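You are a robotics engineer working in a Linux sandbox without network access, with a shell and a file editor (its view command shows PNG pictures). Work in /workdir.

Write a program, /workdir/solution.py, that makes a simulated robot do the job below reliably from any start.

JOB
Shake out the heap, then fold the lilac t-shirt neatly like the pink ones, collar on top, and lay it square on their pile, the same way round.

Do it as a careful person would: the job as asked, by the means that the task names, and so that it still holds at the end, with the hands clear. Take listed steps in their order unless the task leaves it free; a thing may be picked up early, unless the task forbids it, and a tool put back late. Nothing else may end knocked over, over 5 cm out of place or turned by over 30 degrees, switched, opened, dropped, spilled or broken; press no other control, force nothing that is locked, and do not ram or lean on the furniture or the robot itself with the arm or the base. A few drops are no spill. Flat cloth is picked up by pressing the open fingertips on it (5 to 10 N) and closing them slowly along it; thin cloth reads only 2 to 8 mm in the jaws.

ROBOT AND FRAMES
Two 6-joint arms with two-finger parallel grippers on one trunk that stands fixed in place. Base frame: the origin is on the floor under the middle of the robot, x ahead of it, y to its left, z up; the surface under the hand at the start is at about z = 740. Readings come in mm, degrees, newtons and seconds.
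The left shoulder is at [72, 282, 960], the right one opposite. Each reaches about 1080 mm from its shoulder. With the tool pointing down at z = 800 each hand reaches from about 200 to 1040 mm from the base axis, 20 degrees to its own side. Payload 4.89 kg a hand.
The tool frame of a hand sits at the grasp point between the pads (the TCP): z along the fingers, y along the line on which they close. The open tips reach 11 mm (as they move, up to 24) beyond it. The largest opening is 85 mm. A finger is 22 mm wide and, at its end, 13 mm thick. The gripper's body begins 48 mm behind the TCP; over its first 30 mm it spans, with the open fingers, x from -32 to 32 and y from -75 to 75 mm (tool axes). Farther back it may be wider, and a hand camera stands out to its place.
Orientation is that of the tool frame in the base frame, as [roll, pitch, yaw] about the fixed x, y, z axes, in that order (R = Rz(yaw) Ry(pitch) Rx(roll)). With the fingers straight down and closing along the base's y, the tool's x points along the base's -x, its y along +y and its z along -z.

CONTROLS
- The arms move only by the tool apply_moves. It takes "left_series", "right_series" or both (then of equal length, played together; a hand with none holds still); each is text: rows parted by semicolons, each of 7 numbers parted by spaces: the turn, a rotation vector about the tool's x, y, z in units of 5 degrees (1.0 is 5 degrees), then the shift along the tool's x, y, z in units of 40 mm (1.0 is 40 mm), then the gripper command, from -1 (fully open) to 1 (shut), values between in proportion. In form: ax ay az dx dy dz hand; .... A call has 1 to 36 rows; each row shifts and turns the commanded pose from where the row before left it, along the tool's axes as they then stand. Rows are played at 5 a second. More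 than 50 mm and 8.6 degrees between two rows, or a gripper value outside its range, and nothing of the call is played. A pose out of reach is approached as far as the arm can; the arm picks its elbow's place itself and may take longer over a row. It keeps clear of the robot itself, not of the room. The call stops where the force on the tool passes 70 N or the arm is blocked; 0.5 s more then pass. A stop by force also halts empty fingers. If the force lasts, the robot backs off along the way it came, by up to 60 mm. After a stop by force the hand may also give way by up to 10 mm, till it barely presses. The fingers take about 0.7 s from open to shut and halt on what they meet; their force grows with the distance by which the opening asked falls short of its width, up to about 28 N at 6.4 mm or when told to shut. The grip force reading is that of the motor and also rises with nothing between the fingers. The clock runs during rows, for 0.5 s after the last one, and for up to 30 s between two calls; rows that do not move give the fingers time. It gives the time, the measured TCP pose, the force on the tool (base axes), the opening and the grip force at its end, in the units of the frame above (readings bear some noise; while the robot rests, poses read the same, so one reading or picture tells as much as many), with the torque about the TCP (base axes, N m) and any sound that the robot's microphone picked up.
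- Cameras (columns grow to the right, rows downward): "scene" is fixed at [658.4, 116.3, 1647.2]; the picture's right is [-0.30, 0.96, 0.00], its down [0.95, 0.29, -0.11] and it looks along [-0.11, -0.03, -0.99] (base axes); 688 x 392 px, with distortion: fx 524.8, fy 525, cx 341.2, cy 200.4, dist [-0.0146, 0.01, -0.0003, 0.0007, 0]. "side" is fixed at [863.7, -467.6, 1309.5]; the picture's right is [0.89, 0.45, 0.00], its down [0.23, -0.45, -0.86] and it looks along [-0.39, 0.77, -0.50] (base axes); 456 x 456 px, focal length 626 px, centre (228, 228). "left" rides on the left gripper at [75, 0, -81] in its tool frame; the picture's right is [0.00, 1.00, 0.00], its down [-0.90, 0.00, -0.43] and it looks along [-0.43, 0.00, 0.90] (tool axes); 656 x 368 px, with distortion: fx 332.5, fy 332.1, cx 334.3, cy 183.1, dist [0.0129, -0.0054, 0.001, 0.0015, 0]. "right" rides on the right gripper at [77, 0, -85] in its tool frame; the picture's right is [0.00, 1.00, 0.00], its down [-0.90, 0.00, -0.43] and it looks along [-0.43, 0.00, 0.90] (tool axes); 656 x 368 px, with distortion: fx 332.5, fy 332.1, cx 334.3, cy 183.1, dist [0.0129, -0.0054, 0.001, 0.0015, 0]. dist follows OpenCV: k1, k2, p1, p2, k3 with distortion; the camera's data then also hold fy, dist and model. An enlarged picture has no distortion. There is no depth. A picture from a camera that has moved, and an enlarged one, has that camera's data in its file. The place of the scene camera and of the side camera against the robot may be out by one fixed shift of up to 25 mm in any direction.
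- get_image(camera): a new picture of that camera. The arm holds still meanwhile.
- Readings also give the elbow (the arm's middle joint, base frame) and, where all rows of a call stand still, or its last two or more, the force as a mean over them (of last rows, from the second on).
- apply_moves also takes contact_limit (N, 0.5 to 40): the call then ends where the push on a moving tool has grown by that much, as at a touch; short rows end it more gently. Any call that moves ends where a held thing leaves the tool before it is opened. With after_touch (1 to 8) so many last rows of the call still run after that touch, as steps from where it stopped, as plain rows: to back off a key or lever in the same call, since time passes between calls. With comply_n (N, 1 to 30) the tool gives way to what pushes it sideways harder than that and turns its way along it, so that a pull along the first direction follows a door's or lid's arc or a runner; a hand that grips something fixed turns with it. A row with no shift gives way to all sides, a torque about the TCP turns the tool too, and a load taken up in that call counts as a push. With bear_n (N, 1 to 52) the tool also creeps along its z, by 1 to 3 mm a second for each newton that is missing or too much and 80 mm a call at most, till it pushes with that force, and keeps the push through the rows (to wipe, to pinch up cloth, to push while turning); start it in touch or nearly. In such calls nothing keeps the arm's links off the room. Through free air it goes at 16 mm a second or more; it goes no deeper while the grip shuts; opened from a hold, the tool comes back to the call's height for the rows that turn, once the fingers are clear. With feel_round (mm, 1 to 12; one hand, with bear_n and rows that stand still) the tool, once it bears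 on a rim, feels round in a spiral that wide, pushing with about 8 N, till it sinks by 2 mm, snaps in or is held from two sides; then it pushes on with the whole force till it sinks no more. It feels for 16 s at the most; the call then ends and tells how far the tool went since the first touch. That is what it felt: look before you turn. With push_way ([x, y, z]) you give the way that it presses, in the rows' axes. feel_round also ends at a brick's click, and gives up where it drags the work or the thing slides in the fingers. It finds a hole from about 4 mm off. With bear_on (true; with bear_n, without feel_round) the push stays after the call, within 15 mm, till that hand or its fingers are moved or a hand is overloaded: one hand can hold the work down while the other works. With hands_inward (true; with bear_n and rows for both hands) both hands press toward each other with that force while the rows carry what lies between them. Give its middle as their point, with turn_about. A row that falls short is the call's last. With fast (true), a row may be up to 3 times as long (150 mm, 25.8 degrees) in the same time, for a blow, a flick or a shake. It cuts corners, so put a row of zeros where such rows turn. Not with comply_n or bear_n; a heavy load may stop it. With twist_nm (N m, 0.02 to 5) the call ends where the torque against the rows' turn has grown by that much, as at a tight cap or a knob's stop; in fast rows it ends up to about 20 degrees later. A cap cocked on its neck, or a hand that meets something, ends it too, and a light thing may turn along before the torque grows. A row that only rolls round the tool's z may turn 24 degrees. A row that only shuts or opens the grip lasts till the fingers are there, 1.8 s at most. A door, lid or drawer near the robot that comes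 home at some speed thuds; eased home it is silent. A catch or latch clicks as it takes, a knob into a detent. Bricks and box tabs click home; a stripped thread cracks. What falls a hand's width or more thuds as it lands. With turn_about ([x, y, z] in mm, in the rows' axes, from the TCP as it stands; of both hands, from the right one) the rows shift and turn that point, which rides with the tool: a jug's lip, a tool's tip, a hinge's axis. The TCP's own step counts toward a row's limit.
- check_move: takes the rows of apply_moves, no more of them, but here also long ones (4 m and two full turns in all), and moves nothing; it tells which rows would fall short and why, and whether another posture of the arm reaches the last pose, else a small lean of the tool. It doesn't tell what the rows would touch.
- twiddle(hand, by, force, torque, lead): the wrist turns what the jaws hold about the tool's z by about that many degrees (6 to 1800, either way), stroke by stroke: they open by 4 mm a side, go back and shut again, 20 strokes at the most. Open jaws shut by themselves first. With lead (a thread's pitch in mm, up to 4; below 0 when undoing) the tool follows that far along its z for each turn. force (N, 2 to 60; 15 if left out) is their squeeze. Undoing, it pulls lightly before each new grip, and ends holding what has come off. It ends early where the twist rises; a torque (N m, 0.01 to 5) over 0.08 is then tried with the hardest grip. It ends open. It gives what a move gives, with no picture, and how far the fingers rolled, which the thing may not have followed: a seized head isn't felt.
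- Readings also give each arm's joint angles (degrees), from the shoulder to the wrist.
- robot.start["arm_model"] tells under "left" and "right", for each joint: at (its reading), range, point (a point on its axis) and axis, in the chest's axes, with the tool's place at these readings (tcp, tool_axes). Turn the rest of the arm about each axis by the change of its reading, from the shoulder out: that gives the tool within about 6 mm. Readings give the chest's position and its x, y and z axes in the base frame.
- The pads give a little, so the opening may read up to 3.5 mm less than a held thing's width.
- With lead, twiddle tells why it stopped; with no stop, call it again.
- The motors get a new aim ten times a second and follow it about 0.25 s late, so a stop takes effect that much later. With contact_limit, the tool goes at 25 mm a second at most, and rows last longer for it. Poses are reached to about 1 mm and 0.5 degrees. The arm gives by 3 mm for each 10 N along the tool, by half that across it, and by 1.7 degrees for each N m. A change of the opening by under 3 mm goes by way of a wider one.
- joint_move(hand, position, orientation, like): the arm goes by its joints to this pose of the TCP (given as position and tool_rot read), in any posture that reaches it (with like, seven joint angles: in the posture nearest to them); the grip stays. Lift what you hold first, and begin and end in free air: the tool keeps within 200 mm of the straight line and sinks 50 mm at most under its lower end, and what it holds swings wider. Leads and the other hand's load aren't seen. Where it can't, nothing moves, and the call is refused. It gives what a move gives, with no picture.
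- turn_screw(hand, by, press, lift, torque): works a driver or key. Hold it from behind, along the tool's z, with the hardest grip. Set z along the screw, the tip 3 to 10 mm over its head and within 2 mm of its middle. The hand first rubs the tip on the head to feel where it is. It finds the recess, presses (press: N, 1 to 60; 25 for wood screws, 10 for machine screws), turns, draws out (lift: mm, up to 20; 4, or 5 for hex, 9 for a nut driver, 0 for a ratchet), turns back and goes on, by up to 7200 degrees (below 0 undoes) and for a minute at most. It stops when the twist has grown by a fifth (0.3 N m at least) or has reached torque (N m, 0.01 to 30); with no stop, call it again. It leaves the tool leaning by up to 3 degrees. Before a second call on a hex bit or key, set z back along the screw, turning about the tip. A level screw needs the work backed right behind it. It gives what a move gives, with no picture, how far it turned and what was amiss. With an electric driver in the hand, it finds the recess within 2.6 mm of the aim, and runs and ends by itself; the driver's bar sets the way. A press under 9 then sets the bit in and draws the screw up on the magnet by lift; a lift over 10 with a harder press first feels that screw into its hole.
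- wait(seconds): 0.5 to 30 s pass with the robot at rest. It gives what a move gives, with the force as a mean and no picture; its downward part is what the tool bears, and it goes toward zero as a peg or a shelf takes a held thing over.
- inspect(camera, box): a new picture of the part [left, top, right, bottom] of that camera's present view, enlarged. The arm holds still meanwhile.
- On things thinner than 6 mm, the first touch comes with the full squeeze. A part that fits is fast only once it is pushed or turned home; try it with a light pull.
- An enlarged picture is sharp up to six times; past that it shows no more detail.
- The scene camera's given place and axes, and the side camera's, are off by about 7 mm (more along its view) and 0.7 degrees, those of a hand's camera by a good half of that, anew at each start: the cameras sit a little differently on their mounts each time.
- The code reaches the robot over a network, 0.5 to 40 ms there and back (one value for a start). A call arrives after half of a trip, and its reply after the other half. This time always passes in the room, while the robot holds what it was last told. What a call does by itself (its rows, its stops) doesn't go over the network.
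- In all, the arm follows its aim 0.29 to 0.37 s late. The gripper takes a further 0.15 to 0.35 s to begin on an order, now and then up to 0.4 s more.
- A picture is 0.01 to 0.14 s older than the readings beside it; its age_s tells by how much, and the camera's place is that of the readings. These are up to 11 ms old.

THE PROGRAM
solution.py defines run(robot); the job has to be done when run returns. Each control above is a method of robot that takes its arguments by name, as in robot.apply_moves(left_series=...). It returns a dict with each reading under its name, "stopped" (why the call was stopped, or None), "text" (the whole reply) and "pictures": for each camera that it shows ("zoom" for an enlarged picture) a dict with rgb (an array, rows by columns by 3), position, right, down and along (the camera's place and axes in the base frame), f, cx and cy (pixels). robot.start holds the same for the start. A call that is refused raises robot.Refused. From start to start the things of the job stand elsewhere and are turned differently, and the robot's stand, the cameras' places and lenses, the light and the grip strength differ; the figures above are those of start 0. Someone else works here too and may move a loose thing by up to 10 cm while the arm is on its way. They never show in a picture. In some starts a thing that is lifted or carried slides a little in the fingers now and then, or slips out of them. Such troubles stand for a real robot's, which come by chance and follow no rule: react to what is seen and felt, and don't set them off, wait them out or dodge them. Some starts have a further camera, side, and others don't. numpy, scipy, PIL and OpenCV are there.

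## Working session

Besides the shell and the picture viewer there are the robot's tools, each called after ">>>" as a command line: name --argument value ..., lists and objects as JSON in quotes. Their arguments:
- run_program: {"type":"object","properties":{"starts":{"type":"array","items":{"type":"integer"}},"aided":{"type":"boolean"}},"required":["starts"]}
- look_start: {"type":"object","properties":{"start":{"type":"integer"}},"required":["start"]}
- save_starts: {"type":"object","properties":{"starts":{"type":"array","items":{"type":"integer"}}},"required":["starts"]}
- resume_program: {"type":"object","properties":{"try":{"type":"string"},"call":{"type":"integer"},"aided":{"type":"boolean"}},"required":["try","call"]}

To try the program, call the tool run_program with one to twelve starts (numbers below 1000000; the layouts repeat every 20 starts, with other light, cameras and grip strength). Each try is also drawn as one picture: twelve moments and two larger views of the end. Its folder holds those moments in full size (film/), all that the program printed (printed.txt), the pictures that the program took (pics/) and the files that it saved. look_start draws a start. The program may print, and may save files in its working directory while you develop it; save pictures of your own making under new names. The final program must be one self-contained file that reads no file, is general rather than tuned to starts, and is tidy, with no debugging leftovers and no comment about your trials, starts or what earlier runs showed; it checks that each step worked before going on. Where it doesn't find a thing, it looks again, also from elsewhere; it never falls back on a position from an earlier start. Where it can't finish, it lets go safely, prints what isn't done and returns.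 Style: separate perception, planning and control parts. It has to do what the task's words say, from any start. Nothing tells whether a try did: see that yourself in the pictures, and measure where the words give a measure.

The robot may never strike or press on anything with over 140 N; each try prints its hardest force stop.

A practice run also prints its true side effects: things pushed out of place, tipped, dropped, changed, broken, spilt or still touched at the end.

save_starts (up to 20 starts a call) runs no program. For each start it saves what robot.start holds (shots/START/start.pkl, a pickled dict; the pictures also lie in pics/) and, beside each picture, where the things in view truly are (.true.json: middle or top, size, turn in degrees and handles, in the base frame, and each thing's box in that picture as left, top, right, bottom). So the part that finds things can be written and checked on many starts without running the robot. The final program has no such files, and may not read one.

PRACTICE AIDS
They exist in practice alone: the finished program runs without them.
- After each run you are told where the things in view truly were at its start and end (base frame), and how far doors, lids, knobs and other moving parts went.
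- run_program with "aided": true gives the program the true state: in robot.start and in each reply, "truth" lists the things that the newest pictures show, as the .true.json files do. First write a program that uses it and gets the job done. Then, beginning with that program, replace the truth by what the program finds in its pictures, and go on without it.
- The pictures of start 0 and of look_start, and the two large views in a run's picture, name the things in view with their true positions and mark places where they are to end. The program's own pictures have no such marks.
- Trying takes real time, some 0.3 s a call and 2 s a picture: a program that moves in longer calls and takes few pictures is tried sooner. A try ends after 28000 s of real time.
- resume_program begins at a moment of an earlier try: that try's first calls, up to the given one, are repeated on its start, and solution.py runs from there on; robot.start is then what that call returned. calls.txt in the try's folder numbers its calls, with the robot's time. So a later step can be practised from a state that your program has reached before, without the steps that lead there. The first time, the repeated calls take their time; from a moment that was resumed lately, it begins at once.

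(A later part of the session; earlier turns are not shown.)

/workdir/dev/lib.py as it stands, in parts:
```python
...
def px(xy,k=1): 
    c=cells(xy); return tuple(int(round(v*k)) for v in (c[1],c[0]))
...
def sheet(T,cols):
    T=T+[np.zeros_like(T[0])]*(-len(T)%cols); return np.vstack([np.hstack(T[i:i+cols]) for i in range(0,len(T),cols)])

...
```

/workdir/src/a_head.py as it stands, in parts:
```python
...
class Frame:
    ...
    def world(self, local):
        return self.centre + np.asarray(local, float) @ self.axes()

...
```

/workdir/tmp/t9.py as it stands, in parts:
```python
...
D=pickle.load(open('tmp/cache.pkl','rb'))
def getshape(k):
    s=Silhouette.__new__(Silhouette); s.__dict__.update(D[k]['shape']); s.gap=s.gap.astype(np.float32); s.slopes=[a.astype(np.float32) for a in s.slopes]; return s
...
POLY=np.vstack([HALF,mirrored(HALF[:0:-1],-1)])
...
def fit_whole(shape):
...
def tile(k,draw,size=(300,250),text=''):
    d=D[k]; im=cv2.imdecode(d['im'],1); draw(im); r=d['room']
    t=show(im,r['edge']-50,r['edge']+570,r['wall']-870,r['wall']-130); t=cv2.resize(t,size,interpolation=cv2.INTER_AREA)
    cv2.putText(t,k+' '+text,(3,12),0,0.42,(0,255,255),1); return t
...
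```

View /workdir/tmp/z.png

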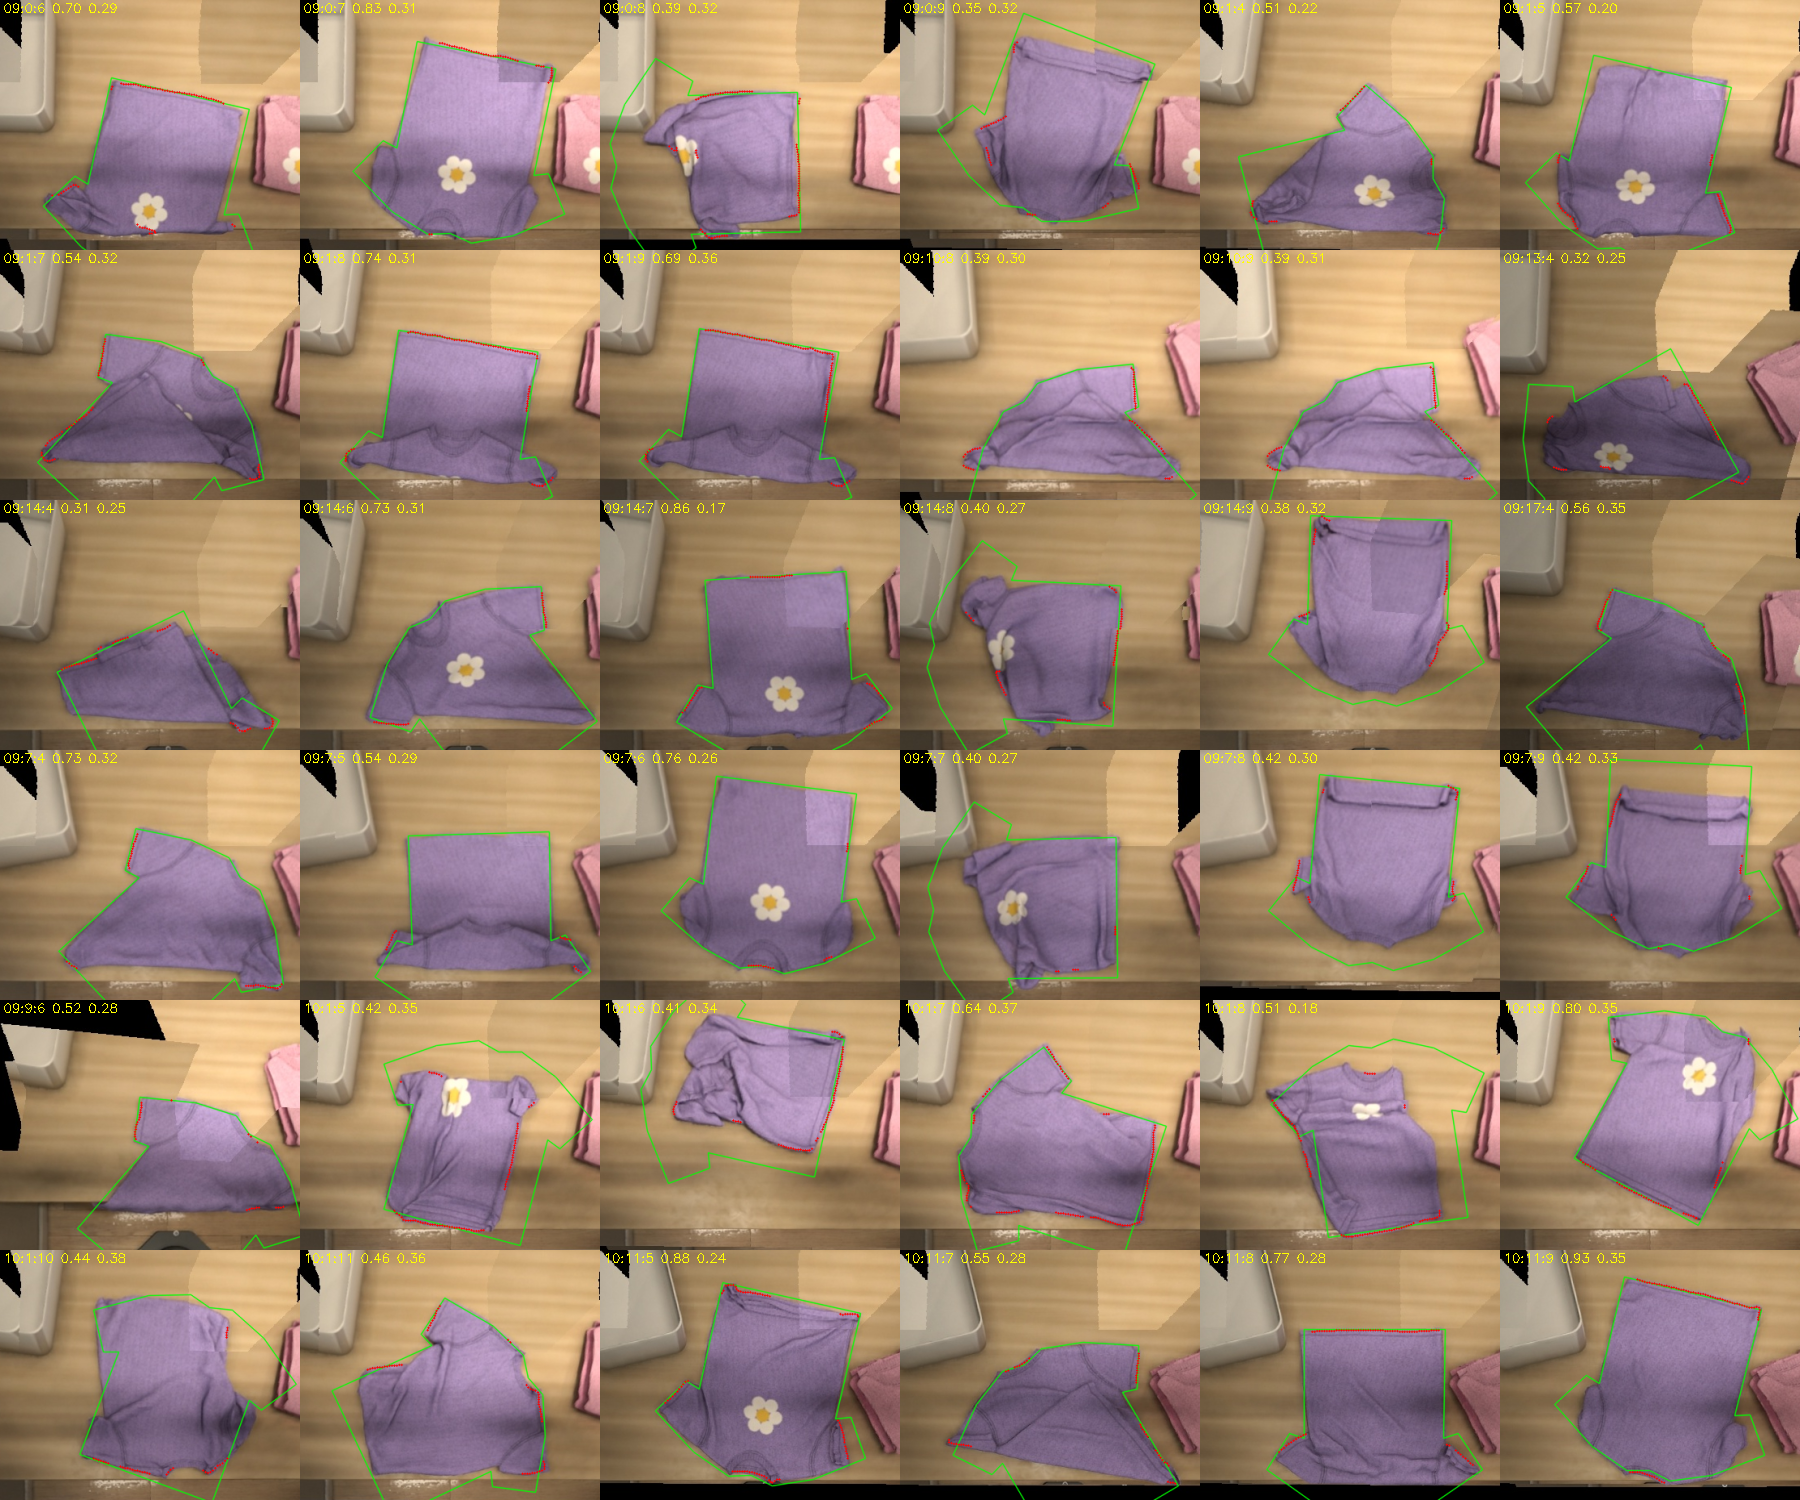

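```bash
cd /workdir && python3 tmp/t9.py 36 78
```

```text
76
29.96092462539673
```

View /workdir/tmp/z.png

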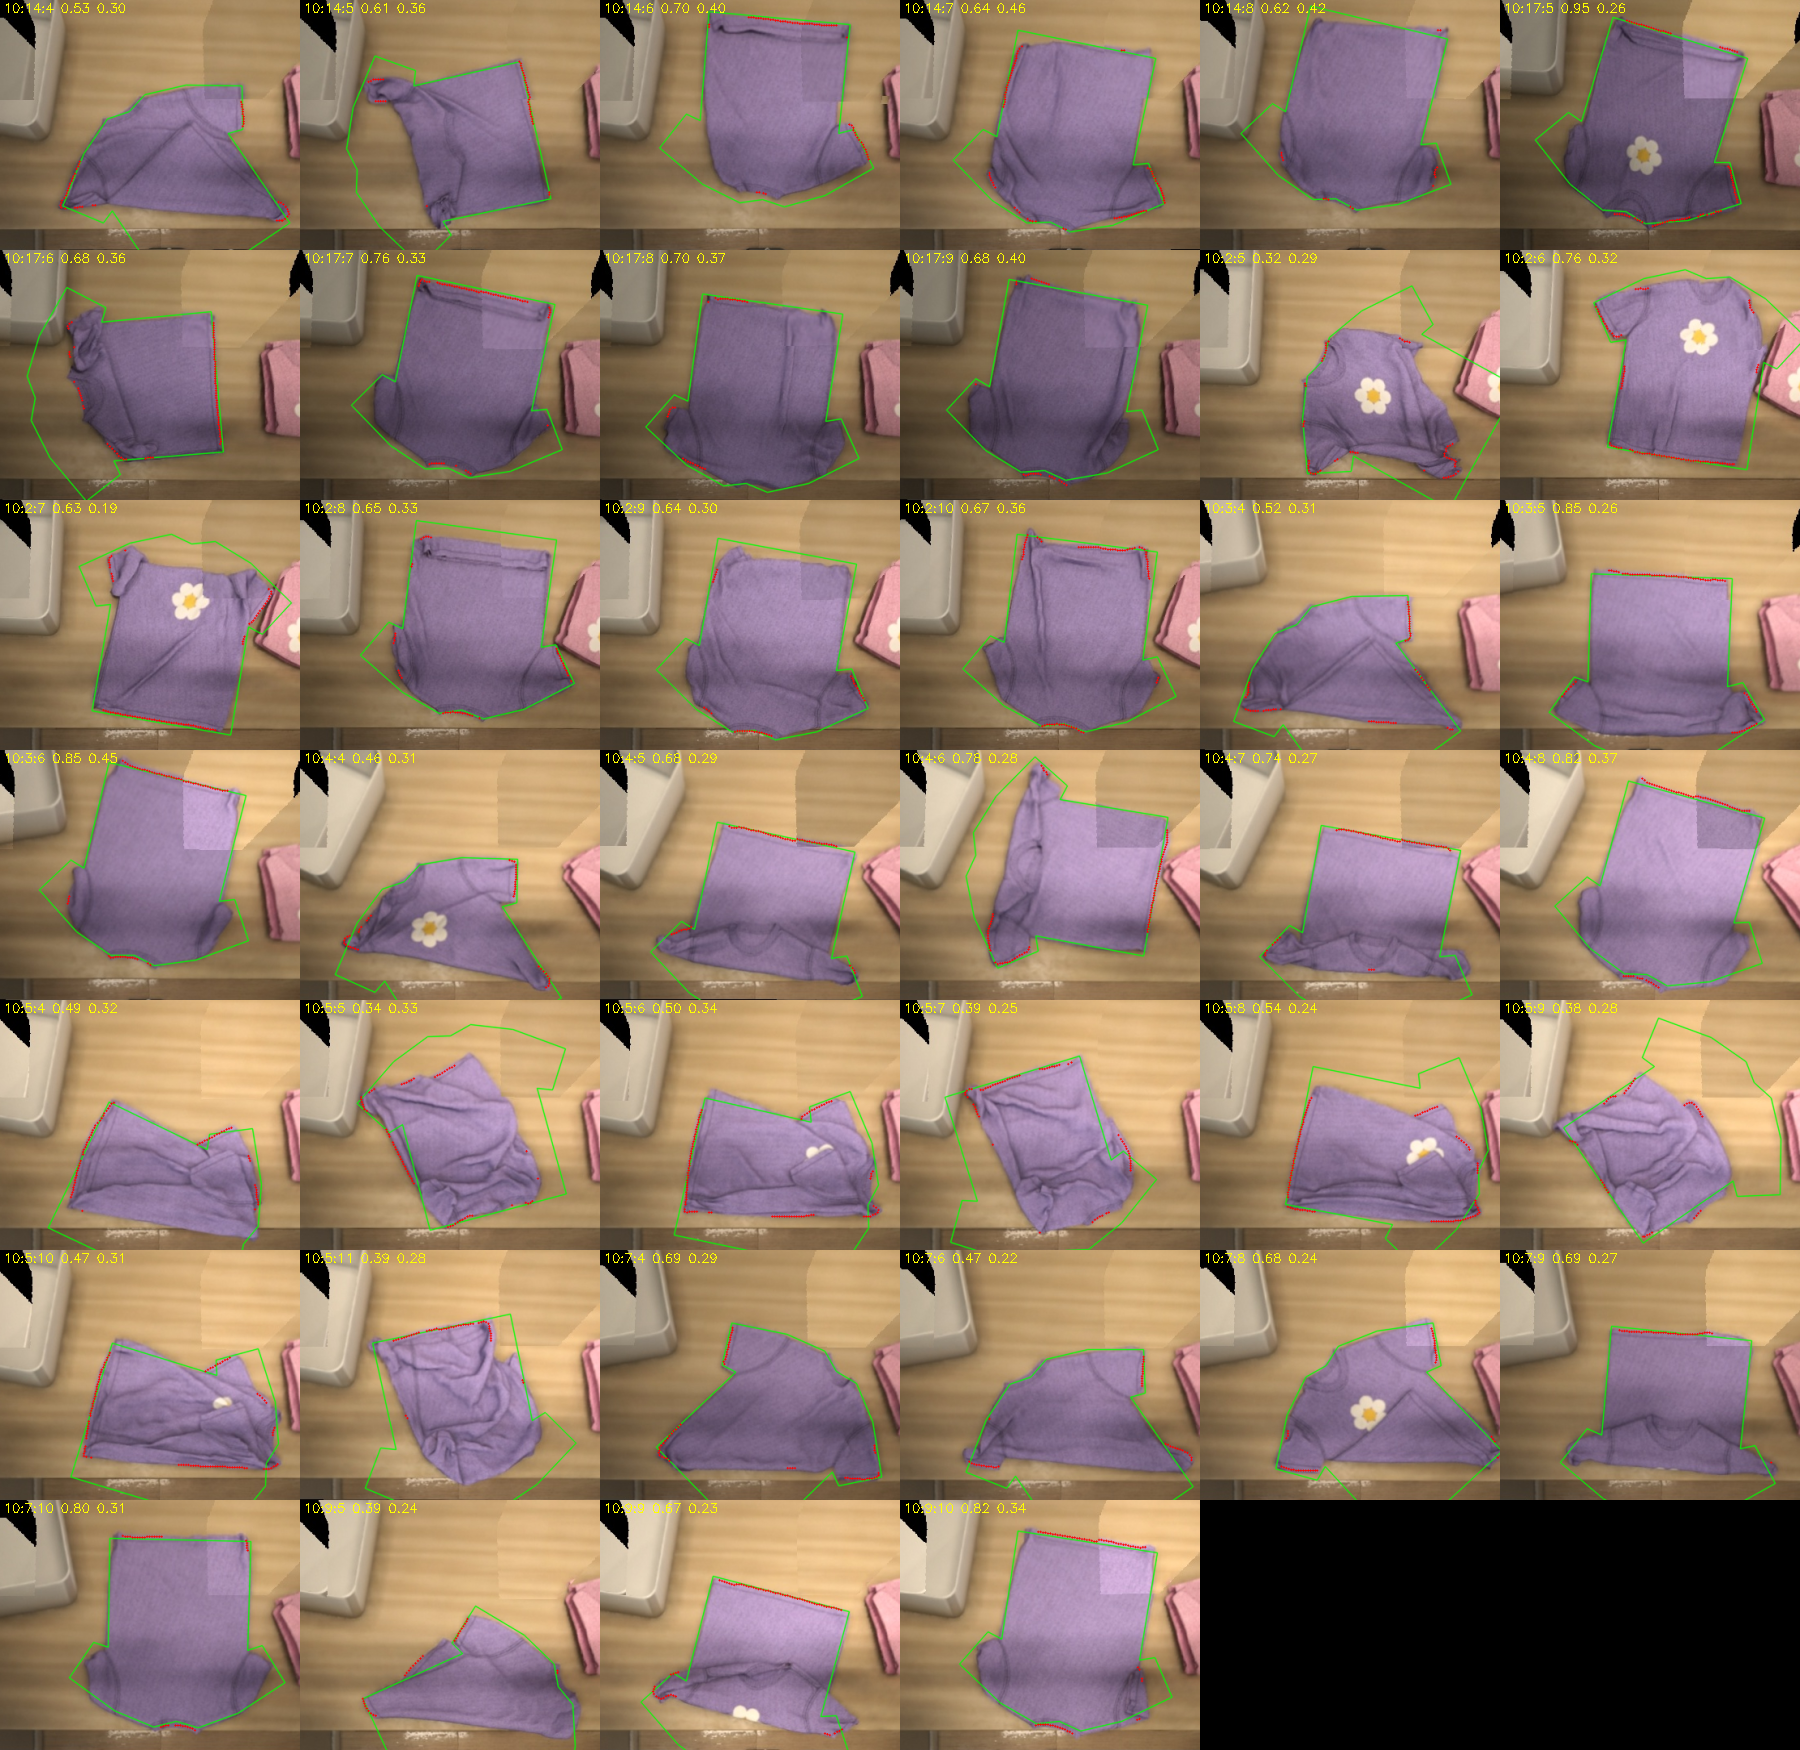

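```bash
cd /workdir && cat > tmp/t10.py <<'E'
exec(open('tmp/t9.py').read().split("if __name__")[0])
keys=[k for k,d in D.items() if 60000<d['shape']['area']<=84000 and not (d['lay'] and d['lay']['kind'] in('fold','pile'))]
print(len(keys)); T=[]
for k in keys:
    s=getshape(k); fr,a,b=fit_whole(s)
    def draw(im):
        if a>0.3: cv2.polylines(im,[np.array([px(p) for p in fr.world(POLY)])],True,(0,255,0),1,cv2.LINE_AA)
        for p in s.rim[s.stitch>0.04][::3]: cv2.circle(im,px(p),1,(0,0,255),-1)
    T.append(tile(k,draw,text='%.2f %.2f'%(a,b)))
cv2.imwrite('tmp/z.png',sheet(T,6))
E
python3 tmp/t10.py
```

```text
39
```

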